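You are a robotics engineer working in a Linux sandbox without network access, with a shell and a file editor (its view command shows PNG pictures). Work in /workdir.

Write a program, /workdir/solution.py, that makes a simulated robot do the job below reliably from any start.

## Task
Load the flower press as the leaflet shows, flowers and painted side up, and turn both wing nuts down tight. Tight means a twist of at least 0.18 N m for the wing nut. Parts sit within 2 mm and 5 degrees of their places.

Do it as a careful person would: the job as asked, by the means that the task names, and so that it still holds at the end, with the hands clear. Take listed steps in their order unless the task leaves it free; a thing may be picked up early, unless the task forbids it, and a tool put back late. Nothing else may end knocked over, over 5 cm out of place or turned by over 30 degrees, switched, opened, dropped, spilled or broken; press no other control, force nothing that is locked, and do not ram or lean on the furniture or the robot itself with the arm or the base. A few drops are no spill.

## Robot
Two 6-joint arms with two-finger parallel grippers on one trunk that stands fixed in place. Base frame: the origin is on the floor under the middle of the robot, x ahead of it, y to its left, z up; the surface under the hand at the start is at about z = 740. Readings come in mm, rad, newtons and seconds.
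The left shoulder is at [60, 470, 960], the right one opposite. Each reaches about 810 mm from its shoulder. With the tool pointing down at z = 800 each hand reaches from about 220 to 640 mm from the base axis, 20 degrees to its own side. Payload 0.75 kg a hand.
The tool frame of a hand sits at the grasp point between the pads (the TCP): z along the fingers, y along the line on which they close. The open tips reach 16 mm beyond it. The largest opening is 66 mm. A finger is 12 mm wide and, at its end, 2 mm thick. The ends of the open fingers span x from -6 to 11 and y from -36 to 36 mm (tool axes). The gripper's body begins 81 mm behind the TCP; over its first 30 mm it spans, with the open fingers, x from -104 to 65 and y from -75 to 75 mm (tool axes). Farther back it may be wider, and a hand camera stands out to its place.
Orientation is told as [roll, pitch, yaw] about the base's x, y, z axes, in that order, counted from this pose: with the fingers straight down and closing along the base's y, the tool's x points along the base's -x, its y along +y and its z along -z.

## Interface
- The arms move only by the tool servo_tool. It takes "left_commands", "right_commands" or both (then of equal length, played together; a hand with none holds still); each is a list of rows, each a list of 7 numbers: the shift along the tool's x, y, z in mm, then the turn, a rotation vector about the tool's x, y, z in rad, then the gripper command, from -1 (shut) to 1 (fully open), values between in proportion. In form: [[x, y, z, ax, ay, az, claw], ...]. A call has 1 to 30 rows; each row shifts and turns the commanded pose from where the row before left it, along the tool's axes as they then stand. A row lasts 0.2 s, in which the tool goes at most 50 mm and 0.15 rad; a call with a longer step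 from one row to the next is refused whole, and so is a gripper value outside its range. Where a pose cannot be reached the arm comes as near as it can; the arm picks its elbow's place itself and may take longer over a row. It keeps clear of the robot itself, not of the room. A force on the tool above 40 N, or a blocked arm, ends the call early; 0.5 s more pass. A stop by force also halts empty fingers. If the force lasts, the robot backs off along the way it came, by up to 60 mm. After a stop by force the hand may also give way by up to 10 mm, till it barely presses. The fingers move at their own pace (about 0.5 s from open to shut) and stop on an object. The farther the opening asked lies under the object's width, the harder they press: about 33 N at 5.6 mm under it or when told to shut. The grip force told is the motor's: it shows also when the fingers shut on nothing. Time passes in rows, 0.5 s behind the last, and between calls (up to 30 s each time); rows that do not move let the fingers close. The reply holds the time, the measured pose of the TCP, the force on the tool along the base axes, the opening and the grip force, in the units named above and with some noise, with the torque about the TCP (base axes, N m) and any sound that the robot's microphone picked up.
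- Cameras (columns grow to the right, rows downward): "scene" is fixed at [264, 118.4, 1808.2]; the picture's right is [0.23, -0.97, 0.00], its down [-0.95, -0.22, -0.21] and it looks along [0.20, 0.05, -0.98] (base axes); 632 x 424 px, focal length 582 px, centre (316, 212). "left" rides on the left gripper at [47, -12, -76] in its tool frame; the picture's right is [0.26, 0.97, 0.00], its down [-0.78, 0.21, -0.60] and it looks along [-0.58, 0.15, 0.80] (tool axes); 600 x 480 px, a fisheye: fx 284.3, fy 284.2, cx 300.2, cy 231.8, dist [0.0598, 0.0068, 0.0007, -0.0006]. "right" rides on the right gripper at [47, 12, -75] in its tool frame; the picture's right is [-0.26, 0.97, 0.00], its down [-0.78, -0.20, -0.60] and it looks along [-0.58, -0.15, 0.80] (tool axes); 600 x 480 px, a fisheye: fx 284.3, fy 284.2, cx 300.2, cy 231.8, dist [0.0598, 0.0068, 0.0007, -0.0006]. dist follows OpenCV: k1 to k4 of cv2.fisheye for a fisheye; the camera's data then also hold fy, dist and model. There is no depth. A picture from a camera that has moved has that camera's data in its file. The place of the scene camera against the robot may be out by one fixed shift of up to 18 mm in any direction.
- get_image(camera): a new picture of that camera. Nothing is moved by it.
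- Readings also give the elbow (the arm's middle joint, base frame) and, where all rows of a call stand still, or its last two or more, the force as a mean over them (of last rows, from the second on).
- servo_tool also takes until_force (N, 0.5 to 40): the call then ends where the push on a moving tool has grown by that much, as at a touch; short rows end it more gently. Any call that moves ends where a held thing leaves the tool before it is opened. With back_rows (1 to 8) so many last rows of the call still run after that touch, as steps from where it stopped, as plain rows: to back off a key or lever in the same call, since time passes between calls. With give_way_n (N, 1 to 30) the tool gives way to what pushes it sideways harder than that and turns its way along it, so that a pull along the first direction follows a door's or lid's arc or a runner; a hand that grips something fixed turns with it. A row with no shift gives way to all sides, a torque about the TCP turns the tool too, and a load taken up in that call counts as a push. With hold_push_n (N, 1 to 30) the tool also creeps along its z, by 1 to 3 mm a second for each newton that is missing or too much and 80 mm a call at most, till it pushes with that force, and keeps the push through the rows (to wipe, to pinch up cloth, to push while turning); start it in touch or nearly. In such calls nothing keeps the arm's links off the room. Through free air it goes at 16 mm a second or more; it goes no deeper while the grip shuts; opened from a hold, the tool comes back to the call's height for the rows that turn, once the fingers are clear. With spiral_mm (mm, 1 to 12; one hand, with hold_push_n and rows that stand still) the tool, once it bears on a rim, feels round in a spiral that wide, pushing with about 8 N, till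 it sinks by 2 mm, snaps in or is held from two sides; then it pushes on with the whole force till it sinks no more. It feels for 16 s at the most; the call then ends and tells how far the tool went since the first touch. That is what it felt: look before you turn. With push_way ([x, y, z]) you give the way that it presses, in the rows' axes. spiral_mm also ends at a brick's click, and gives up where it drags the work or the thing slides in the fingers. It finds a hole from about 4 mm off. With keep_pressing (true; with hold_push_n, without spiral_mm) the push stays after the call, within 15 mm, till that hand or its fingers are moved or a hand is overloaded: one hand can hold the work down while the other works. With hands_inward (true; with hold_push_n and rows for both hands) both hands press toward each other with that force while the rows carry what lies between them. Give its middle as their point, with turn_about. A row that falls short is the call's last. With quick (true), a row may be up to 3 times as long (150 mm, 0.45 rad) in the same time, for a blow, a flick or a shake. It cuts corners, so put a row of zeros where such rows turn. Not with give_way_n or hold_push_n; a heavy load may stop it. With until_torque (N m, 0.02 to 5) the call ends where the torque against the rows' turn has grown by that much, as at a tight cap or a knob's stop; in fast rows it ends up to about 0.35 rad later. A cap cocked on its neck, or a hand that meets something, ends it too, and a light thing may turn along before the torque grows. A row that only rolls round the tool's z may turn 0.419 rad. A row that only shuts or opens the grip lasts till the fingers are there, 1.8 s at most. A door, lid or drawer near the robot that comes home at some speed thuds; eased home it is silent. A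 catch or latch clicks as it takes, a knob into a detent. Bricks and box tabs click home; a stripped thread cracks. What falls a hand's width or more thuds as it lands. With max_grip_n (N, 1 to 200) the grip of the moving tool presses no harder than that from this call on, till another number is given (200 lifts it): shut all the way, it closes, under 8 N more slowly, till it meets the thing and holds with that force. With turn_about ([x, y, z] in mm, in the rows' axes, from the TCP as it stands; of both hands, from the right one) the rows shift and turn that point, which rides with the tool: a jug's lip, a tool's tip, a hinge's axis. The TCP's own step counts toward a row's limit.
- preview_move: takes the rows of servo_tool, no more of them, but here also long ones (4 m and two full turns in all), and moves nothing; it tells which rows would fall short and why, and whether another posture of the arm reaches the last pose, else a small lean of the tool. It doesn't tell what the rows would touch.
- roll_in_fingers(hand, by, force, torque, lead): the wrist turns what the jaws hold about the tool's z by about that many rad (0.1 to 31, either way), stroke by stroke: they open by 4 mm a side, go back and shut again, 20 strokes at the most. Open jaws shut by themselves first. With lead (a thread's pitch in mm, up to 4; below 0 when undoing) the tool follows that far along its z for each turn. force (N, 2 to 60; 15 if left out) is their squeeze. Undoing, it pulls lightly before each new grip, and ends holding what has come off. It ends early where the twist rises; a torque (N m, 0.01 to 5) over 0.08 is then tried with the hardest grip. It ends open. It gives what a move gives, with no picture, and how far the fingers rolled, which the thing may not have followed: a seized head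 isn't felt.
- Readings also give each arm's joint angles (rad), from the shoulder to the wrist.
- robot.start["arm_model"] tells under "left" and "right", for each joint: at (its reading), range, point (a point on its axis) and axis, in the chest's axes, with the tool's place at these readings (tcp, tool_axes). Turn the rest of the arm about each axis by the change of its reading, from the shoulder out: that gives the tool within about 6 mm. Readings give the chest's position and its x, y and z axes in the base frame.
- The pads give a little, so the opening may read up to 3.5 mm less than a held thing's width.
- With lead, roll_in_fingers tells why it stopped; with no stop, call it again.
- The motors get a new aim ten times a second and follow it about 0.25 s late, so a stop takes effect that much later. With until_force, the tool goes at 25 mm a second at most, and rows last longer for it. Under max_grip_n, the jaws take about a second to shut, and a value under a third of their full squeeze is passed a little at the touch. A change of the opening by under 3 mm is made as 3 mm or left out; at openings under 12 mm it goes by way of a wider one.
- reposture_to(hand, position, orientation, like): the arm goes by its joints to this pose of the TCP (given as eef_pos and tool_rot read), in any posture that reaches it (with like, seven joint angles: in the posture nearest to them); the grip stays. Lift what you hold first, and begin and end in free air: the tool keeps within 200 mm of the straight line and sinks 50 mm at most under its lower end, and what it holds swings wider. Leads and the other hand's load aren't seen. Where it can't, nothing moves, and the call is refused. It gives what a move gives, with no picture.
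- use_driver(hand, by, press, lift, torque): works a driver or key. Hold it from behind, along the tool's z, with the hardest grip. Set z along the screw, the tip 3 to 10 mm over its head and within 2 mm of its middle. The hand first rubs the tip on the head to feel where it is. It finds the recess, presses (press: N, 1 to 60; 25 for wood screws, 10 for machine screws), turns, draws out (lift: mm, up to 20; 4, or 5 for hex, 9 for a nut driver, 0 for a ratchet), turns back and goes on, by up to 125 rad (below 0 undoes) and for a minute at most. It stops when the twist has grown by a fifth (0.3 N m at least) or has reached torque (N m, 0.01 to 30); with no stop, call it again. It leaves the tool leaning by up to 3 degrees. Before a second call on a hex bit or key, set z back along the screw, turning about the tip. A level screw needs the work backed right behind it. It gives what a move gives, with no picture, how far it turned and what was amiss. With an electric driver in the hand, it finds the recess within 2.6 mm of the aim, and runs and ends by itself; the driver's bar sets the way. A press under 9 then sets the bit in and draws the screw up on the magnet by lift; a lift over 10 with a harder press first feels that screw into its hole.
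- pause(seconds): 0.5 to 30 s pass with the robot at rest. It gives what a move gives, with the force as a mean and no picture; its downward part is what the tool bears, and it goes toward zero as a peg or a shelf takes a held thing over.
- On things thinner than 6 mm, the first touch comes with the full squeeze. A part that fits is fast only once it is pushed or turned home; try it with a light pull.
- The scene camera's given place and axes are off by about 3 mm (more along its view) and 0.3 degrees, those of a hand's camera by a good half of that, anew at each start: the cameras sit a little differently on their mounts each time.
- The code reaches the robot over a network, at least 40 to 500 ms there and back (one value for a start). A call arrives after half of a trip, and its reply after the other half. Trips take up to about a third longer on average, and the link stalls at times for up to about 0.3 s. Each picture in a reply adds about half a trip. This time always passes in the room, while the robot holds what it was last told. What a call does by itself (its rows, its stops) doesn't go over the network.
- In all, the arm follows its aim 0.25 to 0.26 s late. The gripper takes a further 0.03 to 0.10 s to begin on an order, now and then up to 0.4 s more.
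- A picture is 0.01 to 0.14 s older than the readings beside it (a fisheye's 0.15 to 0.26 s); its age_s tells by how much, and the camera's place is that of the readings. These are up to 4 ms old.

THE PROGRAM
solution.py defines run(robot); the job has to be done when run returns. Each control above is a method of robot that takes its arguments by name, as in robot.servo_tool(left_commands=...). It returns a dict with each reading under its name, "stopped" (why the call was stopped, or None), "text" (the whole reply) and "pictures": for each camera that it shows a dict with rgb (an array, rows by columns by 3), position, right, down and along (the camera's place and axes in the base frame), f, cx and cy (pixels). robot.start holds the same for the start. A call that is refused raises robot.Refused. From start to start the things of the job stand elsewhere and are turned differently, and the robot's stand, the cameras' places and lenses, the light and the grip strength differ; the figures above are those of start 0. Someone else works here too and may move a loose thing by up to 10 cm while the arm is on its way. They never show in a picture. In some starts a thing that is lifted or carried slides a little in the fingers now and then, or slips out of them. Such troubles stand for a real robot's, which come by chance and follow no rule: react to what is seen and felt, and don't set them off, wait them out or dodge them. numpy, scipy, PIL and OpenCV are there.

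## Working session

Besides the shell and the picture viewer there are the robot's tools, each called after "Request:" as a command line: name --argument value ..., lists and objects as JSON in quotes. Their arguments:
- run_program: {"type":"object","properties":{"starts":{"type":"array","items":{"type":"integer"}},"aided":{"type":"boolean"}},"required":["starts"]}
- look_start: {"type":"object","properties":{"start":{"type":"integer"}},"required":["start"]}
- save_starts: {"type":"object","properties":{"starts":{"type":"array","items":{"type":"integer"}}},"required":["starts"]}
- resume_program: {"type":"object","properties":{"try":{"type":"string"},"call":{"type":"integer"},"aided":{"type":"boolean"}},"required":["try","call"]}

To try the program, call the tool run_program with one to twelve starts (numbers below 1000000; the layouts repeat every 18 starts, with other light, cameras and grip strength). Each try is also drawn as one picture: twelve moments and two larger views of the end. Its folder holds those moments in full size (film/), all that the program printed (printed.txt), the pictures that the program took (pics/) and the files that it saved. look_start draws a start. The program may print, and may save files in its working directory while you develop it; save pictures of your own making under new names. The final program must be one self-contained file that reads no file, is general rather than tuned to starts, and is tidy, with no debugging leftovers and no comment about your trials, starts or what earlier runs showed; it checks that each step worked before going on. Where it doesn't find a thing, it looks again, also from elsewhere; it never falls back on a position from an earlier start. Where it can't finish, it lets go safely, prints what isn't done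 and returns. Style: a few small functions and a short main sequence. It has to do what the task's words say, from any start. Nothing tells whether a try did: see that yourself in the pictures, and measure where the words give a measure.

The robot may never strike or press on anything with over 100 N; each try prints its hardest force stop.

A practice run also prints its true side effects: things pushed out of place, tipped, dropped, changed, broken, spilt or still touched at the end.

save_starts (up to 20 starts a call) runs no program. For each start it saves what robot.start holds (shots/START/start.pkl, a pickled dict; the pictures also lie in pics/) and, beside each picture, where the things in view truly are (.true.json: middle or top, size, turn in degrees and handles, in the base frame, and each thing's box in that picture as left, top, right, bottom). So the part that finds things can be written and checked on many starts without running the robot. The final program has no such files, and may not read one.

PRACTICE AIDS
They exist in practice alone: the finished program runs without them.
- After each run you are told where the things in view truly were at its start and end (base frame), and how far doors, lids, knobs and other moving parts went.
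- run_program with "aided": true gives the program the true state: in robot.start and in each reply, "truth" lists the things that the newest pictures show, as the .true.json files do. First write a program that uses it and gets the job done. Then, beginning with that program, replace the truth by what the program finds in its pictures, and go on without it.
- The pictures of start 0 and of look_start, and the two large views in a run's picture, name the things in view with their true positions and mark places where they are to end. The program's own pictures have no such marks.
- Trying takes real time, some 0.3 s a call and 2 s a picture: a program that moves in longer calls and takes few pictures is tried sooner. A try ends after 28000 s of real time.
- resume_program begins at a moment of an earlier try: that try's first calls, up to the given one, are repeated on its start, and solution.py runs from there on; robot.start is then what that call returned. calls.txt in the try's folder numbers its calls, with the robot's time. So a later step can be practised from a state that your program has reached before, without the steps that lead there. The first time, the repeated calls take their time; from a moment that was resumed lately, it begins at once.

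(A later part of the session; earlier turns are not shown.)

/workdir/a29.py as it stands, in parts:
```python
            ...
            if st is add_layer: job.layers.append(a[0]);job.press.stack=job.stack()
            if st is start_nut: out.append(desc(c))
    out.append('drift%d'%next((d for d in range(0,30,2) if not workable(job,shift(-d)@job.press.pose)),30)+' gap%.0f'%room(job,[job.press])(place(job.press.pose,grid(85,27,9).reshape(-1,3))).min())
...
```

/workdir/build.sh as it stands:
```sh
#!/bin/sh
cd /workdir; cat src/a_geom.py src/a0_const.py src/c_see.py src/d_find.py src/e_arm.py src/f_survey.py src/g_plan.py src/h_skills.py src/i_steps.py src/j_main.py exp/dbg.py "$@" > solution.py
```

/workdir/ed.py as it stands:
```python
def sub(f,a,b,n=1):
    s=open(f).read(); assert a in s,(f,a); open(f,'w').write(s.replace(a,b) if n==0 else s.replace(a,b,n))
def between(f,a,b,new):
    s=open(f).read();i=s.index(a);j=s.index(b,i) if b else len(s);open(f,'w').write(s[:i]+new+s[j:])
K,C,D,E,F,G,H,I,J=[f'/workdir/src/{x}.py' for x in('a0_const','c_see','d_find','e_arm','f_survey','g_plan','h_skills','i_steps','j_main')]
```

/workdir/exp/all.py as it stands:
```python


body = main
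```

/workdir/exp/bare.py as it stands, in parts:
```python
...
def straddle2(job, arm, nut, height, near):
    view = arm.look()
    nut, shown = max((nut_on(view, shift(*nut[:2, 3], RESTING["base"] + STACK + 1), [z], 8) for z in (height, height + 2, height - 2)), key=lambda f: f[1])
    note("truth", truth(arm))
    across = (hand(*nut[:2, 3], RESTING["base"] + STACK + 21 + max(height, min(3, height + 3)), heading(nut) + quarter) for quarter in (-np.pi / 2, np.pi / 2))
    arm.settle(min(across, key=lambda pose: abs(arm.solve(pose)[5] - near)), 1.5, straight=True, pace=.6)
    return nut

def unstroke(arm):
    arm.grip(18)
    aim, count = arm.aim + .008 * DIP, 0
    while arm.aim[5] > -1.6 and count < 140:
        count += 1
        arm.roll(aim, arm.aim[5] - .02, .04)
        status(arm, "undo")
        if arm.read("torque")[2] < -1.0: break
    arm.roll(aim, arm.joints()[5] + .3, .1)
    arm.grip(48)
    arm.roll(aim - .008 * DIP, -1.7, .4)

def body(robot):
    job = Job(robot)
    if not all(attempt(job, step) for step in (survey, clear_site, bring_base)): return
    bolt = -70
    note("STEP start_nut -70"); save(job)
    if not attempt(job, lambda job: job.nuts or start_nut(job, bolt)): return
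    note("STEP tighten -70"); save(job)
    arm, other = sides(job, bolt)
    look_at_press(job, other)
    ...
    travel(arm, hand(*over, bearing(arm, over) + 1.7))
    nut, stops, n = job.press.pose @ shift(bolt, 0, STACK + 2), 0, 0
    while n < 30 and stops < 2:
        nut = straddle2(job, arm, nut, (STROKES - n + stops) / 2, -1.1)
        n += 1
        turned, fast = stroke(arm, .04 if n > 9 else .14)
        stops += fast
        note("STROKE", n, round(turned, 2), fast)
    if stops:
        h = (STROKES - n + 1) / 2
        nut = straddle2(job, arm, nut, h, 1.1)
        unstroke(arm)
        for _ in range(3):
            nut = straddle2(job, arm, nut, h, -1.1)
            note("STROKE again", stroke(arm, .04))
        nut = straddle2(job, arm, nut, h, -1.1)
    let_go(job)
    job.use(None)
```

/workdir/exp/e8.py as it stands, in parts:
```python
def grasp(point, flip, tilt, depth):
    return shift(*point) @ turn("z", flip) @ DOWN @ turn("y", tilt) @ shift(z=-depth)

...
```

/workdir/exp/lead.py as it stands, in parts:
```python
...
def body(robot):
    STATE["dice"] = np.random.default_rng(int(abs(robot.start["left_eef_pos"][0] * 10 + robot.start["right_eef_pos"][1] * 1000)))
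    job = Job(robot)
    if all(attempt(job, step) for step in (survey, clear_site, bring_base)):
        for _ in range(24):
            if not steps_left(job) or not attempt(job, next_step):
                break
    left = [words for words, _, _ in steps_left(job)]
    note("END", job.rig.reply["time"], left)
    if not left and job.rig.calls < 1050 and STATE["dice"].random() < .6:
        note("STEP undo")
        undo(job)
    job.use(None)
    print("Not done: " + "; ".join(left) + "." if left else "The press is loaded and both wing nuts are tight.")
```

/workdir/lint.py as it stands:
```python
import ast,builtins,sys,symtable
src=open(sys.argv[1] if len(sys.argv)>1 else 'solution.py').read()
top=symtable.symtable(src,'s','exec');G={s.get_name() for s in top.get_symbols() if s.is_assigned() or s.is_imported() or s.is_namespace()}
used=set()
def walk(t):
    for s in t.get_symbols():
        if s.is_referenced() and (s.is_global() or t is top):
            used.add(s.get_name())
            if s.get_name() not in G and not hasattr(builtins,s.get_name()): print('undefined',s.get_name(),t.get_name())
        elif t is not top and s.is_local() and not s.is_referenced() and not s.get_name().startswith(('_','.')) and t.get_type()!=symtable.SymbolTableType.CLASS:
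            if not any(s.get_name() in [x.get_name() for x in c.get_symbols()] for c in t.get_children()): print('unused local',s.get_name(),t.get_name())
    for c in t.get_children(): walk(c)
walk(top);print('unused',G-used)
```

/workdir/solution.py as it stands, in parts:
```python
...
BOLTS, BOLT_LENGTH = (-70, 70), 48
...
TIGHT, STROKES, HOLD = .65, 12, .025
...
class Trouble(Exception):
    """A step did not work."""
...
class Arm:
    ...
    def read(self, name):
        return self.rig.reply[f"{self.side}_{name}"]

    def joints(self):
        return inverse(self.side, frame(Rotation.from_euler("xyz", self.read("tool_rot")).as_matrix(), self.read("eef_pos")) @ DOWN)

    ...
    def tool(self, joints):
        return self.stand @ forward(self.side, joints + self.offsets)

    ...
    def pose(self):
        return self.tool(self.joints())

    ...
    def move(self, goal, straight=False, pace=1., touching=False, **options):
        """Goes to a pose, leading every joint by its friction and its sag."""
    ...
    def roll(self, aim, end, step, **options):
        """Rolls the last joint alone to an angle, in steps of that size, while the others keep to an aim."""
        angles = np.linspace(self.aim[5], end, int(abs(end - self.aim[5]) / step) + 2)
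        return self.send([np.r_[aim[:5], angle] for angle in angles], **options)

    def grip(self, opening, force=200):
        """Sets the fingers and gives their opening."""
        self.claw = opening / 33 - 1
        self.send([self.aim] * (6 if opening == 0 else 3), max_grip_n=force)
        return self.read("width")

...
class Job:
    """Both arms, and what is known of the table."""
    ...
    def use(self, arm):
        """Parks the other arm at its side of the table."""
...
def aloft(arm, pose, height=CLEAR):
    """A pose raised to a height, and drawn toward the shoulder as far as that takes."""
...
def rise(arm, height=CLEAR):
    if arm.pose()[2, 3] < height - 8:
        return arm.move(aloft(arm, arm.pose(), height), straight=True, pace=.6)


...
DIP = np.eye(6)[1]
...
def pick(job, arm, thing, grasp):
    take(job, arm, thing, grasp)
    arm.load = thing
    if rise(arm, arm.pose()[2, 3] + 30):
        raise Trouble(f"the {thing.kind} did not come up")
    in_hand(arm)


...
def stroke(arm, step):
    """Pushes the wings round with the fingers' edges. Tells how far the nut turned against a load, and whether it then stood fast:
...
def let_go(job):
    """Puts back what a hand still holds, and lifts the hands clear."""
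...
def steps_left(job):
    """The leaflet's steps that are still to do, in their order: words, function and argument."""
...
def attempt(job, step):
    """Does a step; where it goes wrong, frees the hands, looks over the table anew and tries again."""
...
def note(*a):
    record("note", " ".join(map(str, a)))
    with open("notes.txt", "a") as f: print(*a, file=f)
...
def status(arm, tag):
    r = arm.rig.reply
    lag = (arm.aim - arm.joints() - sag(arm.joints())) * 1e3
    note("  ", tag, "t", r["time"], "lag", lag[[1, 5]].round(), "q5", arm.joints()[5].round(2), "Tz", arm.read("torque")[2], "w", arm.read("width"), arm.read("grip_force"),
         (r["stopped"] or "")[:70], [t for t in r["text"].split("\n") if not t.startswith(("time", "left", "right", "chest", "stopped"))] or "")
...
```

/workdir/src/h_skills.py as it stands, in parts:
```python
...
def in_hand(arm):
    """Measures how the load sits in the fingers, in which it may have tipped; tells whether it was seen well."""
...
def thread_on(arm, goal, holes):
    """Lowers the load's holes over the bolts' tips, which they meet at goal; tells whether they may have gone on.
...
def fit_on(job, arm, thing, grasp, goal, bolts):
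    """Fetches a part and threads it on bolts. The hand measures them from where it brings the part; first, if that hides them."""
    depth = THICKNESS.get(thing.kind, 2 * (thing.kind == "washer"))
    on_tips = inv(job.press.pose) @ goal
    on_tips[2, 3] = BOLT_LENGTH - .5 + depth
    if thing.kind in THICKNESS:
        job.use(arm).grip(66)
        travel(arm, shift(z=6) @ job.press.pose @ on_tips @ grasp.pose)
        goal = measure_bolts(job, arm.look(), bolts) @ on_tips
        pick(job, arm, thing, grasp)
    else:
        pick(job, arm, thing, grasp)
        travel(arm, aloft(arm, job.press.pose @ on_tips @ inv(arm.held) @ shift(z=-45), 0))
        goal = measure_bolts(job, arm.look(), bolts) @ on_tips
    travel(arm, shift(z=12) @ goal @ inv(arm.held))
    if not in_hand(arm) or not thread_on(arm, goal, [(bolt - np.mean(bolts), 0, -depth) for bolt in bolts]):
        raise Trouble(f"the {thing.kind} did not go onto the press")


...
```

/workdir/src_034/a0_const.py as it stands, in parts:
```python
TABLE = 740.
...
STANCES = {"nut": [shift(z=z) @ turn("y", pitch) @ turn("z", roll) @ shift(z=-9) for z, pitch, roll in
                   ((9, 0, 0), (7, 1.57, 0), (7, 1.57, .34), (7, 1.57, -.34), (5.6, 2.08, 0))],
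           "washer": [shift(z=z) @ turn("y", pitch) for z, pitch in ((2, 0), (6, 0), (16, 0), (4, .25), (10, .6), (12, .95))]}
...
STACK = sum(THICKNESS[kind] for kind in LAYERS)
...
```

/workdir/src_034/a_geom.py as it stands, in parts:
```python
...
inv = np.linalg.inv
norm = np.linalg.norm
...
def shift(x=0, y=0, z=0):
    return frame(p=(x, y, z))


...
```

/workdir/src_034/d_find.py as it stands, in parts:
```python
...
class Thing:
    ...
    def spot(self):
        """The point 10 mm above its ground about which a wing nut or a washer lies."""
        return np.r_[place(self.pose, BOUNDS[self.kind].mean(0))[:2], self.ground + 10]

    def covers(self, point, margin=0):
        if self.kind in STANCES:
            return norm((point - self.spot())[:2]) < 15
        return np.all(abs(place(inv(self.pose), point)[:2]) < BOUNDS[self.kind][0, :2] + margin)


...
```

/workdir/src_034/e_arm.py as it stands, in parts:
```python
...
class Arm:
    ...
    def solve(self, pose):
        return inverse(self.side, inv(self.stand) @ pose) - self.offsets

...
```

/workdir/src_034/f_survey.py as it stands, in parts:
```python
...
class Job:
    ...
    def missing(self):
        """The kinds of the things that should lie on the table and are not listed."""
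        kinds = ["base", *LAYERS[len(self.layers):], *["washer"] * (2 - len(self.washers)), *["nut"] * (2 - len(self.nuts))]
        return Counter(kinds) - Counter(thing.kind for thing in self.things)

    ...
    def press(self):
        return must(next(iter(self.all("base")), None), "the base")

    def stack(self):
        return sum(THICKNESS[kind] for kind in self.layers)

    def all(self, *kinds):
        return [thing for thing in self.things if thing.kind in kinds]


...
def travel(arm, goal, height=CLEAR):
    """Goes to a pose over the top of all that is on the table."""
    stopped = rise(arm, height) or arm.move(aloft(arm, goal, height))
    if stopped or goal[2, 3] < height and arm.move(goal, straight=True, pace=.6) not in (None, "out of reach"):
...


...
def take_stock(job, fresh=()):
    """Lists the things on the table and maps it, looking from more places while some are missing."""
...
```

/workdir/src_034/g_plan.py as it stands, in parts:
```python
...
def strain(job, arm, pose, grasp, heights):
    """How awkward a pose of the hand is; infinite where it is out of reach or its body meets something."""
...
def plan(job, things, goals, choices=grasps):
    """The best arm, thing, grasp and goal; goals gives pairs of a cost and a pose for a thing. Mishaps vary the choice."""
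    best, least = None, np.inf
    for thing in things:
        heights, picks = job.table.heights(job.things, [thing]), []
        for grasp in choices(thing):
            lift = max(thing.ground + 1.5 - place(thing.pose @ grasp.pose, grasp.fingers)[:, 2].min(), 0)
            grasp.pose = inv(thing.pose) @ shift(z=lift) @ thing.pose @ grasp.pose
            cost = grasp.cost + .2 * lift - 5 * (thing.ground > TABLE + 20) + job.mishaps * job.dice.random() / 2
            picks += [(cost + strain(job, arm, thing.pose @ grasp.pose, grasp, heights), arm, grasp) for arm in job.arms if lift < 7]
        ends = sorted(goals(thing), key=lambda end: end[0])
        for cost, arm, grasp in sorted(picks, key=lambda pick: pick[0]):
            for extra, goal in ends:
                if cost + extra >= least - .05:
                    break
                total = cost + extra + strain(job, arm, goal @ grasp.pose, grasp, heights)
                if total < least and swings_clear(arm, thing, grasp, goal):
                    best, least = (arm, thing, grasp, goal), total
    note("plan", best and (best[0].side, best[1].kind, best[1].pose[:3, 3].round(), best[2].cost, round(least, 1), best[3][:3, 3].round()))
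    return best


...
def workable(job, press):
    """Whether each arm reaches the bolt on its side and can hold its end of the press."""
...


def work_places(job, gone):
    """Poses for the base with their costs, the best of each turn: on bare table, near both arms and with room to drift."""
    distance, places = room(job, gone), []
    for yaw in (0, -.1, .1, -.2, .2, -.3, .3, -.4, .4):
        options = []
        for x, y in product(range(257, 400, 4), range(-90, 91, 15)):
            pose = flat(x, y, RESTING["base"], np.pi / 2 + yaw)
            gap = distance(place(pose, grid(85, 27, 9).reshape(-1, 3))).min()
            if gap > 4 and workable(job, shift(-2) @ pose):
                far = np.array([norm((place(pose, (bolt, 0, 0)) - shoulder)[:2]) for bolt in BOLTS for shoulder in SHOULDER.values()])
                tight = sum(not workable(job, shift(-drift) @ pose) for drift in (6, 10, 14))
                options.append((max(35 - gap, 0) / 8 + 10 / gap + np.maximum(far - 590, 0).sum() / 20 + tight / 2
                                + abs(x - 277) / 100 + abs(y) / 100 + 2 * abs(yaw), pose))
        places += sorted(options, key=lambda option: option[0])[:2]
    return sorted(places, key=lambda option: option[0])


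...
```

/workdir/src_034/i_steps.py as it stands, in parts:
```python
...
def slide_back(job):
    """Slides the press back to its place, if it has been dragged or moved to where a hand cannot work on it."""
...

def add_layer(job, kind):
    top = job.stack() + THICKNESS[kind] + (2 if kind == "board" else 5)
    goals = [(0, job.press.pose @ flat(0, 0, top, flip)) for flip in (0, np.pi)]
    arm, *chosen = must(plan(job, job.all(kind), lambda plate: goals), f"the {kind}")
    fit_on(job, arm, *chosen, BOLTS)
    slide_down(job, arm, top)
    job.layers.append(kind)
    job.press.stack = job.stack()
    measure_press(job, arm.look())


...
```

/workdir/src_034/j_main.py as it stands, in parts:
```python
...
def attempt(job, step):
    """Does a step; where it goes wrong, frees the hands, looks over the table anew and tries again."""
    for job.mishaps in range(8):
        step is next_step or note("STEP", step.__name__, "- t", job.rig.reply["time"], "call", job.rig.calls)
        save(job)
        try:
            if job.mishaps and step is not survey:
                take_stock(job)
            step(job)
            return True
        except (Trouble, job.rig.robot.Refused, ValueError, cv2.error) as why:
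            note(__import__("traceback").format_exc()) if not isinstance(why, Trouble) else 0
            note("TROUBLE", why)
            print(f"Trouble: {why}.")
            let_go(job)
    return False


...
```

View /workdir/pics/m.png

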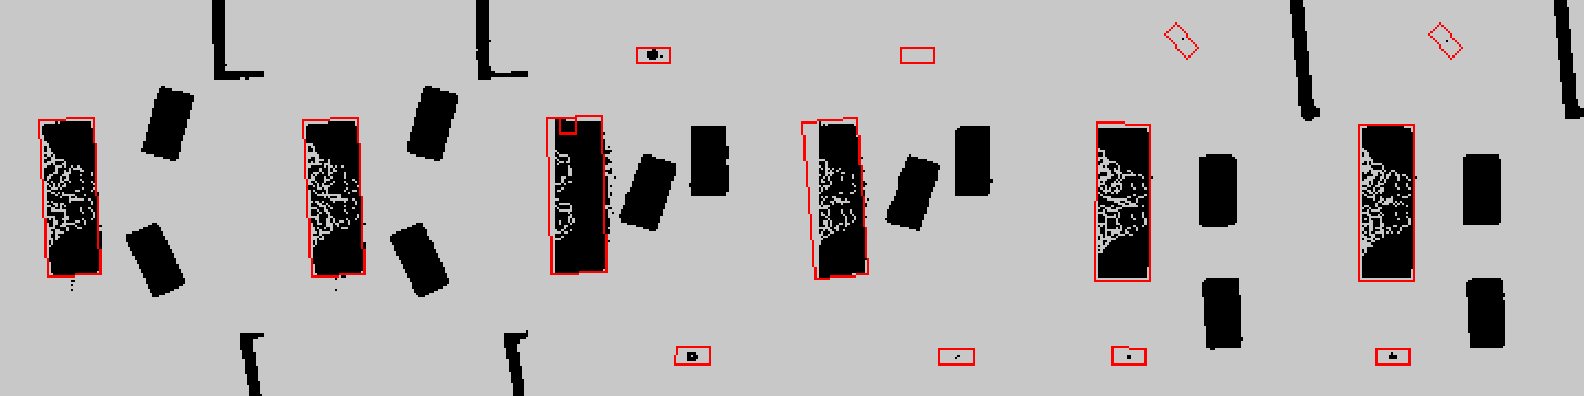

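```bash
cd /workdir && python - <<'E'
from ed import *
sub(G,'''                total = cost + extra + strain(job, arm, goal @ grasp.pose, grasp, heights)
''','''                total = cost + extra + strain(job, arm, goal @ grasp.pose, grasp, heights)
                if thing.kind == "washer":  # it goes on best with the fingers closing across the arm's plane
                    total += abs(arm.solve(goal @ grasp.pose)[5] - .4 * arm.sign)
''')
sub(H,'''    travel(arm, shift(z=12) @ goal @ inv(arm.held))
    if not in_hand(arm) or not thread_on(''','''    seen = thing.kind == "washer" and in_hand(arm)  # lower down, the bolt behind it blurs its outline
    travel(arm, shift(z=12) @ goal @ inv(arm.held))
    if not (seen or in_hand(arm)) or not thread_on(''')
sub(G,'''def work_places(job, gone):
    """Poses for the base with their costs, the best of each turn: on bare table, near both arms and with room to drift."""''','''def work_places(job, gone, away=0):
    """Poses for the base, so many mm away or more, with their costs: on bare table, near both arms and with room to drift."""''')
sub(G,"            if gap > 4 and workable(job, shift(-2) @ pose):","            if gap > 4 and norm((pose - job.press.pose)[:2, 3]) >= away and workable(job, shift(-2) @ pose):")
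sub(I,'''def add_layer(job, kind):''','''def recover(job):
    """Looks over the table anew; slides the loaded press aside if a washer or a wing nut may lie hidden or wedged against it."""
    take_stock(job)
    wedged = any(thing.ground == TABLE and job.press.covers(thing.spot(), 25) for thing in job.all(*STANCES))
    if job.stack() == STACK and (job.missing() or wedged and job.mishaps > 1):
        for _, job.site in work_places(job, [job.press], 35)[:1]:
            slide_back(job)
            take_stock(job)


def add_layer(job, kind):''')
sub(J,"                take_stock(job)\n","                recover(job)\n")
E
./build.sh exp/all.py && python lint.py | grep -v "unused local"; cat >> a29.py <<'E'
E
sed -i 's/if st is start_nut: out.append(desc(c))/if st is start_nut: out.append(desc(c))\n            if st is add_washer: out.append(desc(c)+"q%.1f,%.2f"%tuple(c[0].solve(c[3]@c[2].pose)[[5,2]]))/' a29.py && time python a29.py 0 "range(18)" 0.5 1 | sed 's/nut:[lr][0-9/]*\(\[[^]]*\]\)\? //g' | cut -c1-200
```

```text
unused {'plate_outline', 'restore', 'run'}
0 base:l15/15[261   0] washer:l0/0q0.3,0.77 washer:l0/0q0.5,1.65 drift12 gap30 5s
1 base:r15/15[277   0] washer:r0/0q-0.5,1.62 washer:l0/0q0.5,1.61 drift24 gap61 7s
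2 base:l15/15[277   0] washer:l10/10q0.4,1.02 washer:l0/0q0.5,1.60 drift22 gap61 9s
3 base:l15/15[261   0] washer:r0/0q-0.4,1.67 washer:r0/0q-0.3,0.82 drift4 gap15 3s
4 base:r30/30[277   0] washer:l0/0q0.3,0.69 washer:l10/10q0.3,1.78 drift26 gap49 8s
5 base:l0/0[277   0] washer:l10/10q0.4,1.04 washer:r10/10q-0.4,1.04 drift28 gap44 7s
6 base:l30/30[317 -15] base:r0/0[277   0] washer:l10/10q0.5,1.04 washer:l0/0q0.5,1.61 drift28 gap131 13s
7 base:l0/0[277   0] washer:l0/0q0.4,0.72 washer:l10/10q0.3,1.79 drift26 gap157 13s
8 base:r15/15[273   0] washer:r0/0q-0.5,1.61 washer:l0/0q0.5,1.62 drift20 gap45 6s
9 base:l0/0[273 -60] washer:r0/0q-0.3,1.88 washer:l0/0q0.4,1.32 drift16 gap30 4s
10 base:l0/0[277   0] washer:l0/0q0.4,0.72 washer:l0/0q0.5,1.61 drift24 gap72 11s
11 base:l0/0[277   0] washer:l10/10q0.4,1.01 washer:l0/0q0.5,1.59 drift30 gap91 10s
12 base:l30/30[281   0] washer:l10/10q0.5,1.03 washer:l0/0q0.3,1.58 drift18 gap54 9s
13 base:l30/30[277   0] washer:l10/10q0.4,1.05 washer:l10/10q0.3,1.79 drift28 gap70 10s
14 base:l0/0[277   0] washer:l10/10q0.4,1.05 washer:l0/0q0.4,1.62 drift28 gap116 10s
15 base:l0/0[257  30] washer:l0/0q0.4,1.06 washer:l0/0q0.5,1.79 drift4 gap39 2s
16 base:r15/15[277   0] washer:r0/0q-0.5,1.60 washer:l0/0q0.5,1.62 drift24 gap36 7s
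17 base:l0/0[273  45] washer:l0/0q0.4,1.12 washer:l10/10q0.4,1.97 drift18 gap45 7s
real	2m22.946s
user	2m15.700s
sys	0m0.236s
```

Request:
save_starts --starts '[182,186,191]'

```text
shots/182: start.pkl, pics/000_scene.true.json, pics/000_right.true.json, pics/000_left.true.json
shots/186: start.pkl, pics/000_scene.true.json, pics/000_right.true.json, pics/000_left.true.json
shots/191: start.pkl, pics/000_scene.true.json, pics/000_right.true.json, pics/000_left.true.json
```

```bash
cd /workdir && python - <<'E'
import pickle
for s in(182,186,191): print(s,pickle.load(open(f'shots/{s}/start.pkl','rb'))['left_eef_pos'])
E
python - <<'E'
import pickle
keys=[pickle.load(open(f'/workdir/shots/{s}/start.pkl','rb'))['left_eef_pos'] for s in(182,186,191)]
s=open('/workdir/exp/bare.py').read()
s=s[:s.index('def unstroke')]+'''def unstroke(arm):
    if arm.joints()[5] < -.6:
        arm.roll(arm.aim, arm.aim[5] + np.pi, .4)
    start = arm.joints()[5]
    arm.grip(18)
    aim = arm.aim + .008 * DIP
    arm.roll(aim, start - .6, .14)
    for _ in range(80):
        arm.roll(aim, arm.aim[5] - .01, .04)
        status(arm, "undo")
        if arm.read("torque")[2] < -1.0: break
    arm.roll(aim, arm.joints()[5] + .4, .1)
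    arm.grip(48)
    arm.roll(aim - .008 * DIP, -1.7, .4)

'''+s[s.index('def body'):s.index('    if stops:')].replace('def body','def bare')+'''    h = (STROKES - n + 1) / 2
    for _ in range(2 if stops else 0):
        nut = straddle2(job, arm, nut, h, -1.1)
        note("UNDO")
        unstroke(arm)
        for _ in range(2):
            nut = straddle2(job, arm, nut, h, -1.1)
            note("STROKE again", stroke(arm, .04))
    nut = straddle2(job, arm, nut, h, -1.1)
    let_go(job)
    job.use(None)


STATE = {}
_fit_on = fit_on
def fit_on(job, arm, thing, grasp, goal, bolts):
    if (thing.kind, bolts[0]) in STATE["drops"]:
        STATE["drops"].remove((thing.kind, bolts[0]))
        pick(job, arm, thing, grasp)
        rise(arm)
        a, b = arm.joints(), arm.solve(aloft(arm, goal @ grasp.pose))
        far = norm((arm.tool(a) - arm.tool(b))[:2, 3])
        t = 1 - min(STATE["dice"].uniform(10, 75) / far, 1)
        arm.move(arm.tool(a + t * (b - a)))
        note("DROP", thing.kind, (arm.pose() @ arm.held)[:3, 3])
        arm.grip(66)
        raise Trouble("dropped on purpose")
    _fit_on(job, arm, thing, grasp, goal, bolts)

class Enough(Exception): pass
_take_stock = take_stock
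def take_stock(job, *a):
    if job.rig.calls > 1450: raise Enough()
    _take_stock(job, *a)

def body(robot):
    if any(norm(np.subtract(robot.start["left_eef_pos"], key)) < 1 for key in %r):
        return bare(robot)
    dice = STATE["dice"] = np.random.default_rng(int(abs(robot.start["left_eef_pos"][0] * 10 + robot.start["right_eef_pos"][1] * 1000)))
    STATE["drops"] = [(kind, int(dice.choice(BOLTS))) for kind in ("washer", "nut")]
    job = Job(robot)
    with suppress(Enough):
        if all(attempt(job, step) for step in (survey, clear_site, bring_base)):
            for _ in range(24):
                if len(job.nuts) == 2 or not attempt(job, next_step):
                    break
    left = [words for words, _, _ in steps_left(job)]
    note("END", job.rig.reply["time"], left)
    job.use(None)
    print("Not done: " + "; ".join(left) + ".")
''' % keys
open('/workdir/exp/drop.py','w').write(s)
E
./build.sh exp/drop.py && python lint.py | grep -v "unused local"; python -c "import ast;ast.parse(open('solution.py').read())"; rm -rf src_035; cp -r src src_035
```

```text
182 [353.9, 223.5, 983.1]
186 [271.8, 103.4, 1074.1]
191 [339.7, 245.2, 1084.3]
unused {'restore', 'plate_outline', 'run', 'main'}
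```

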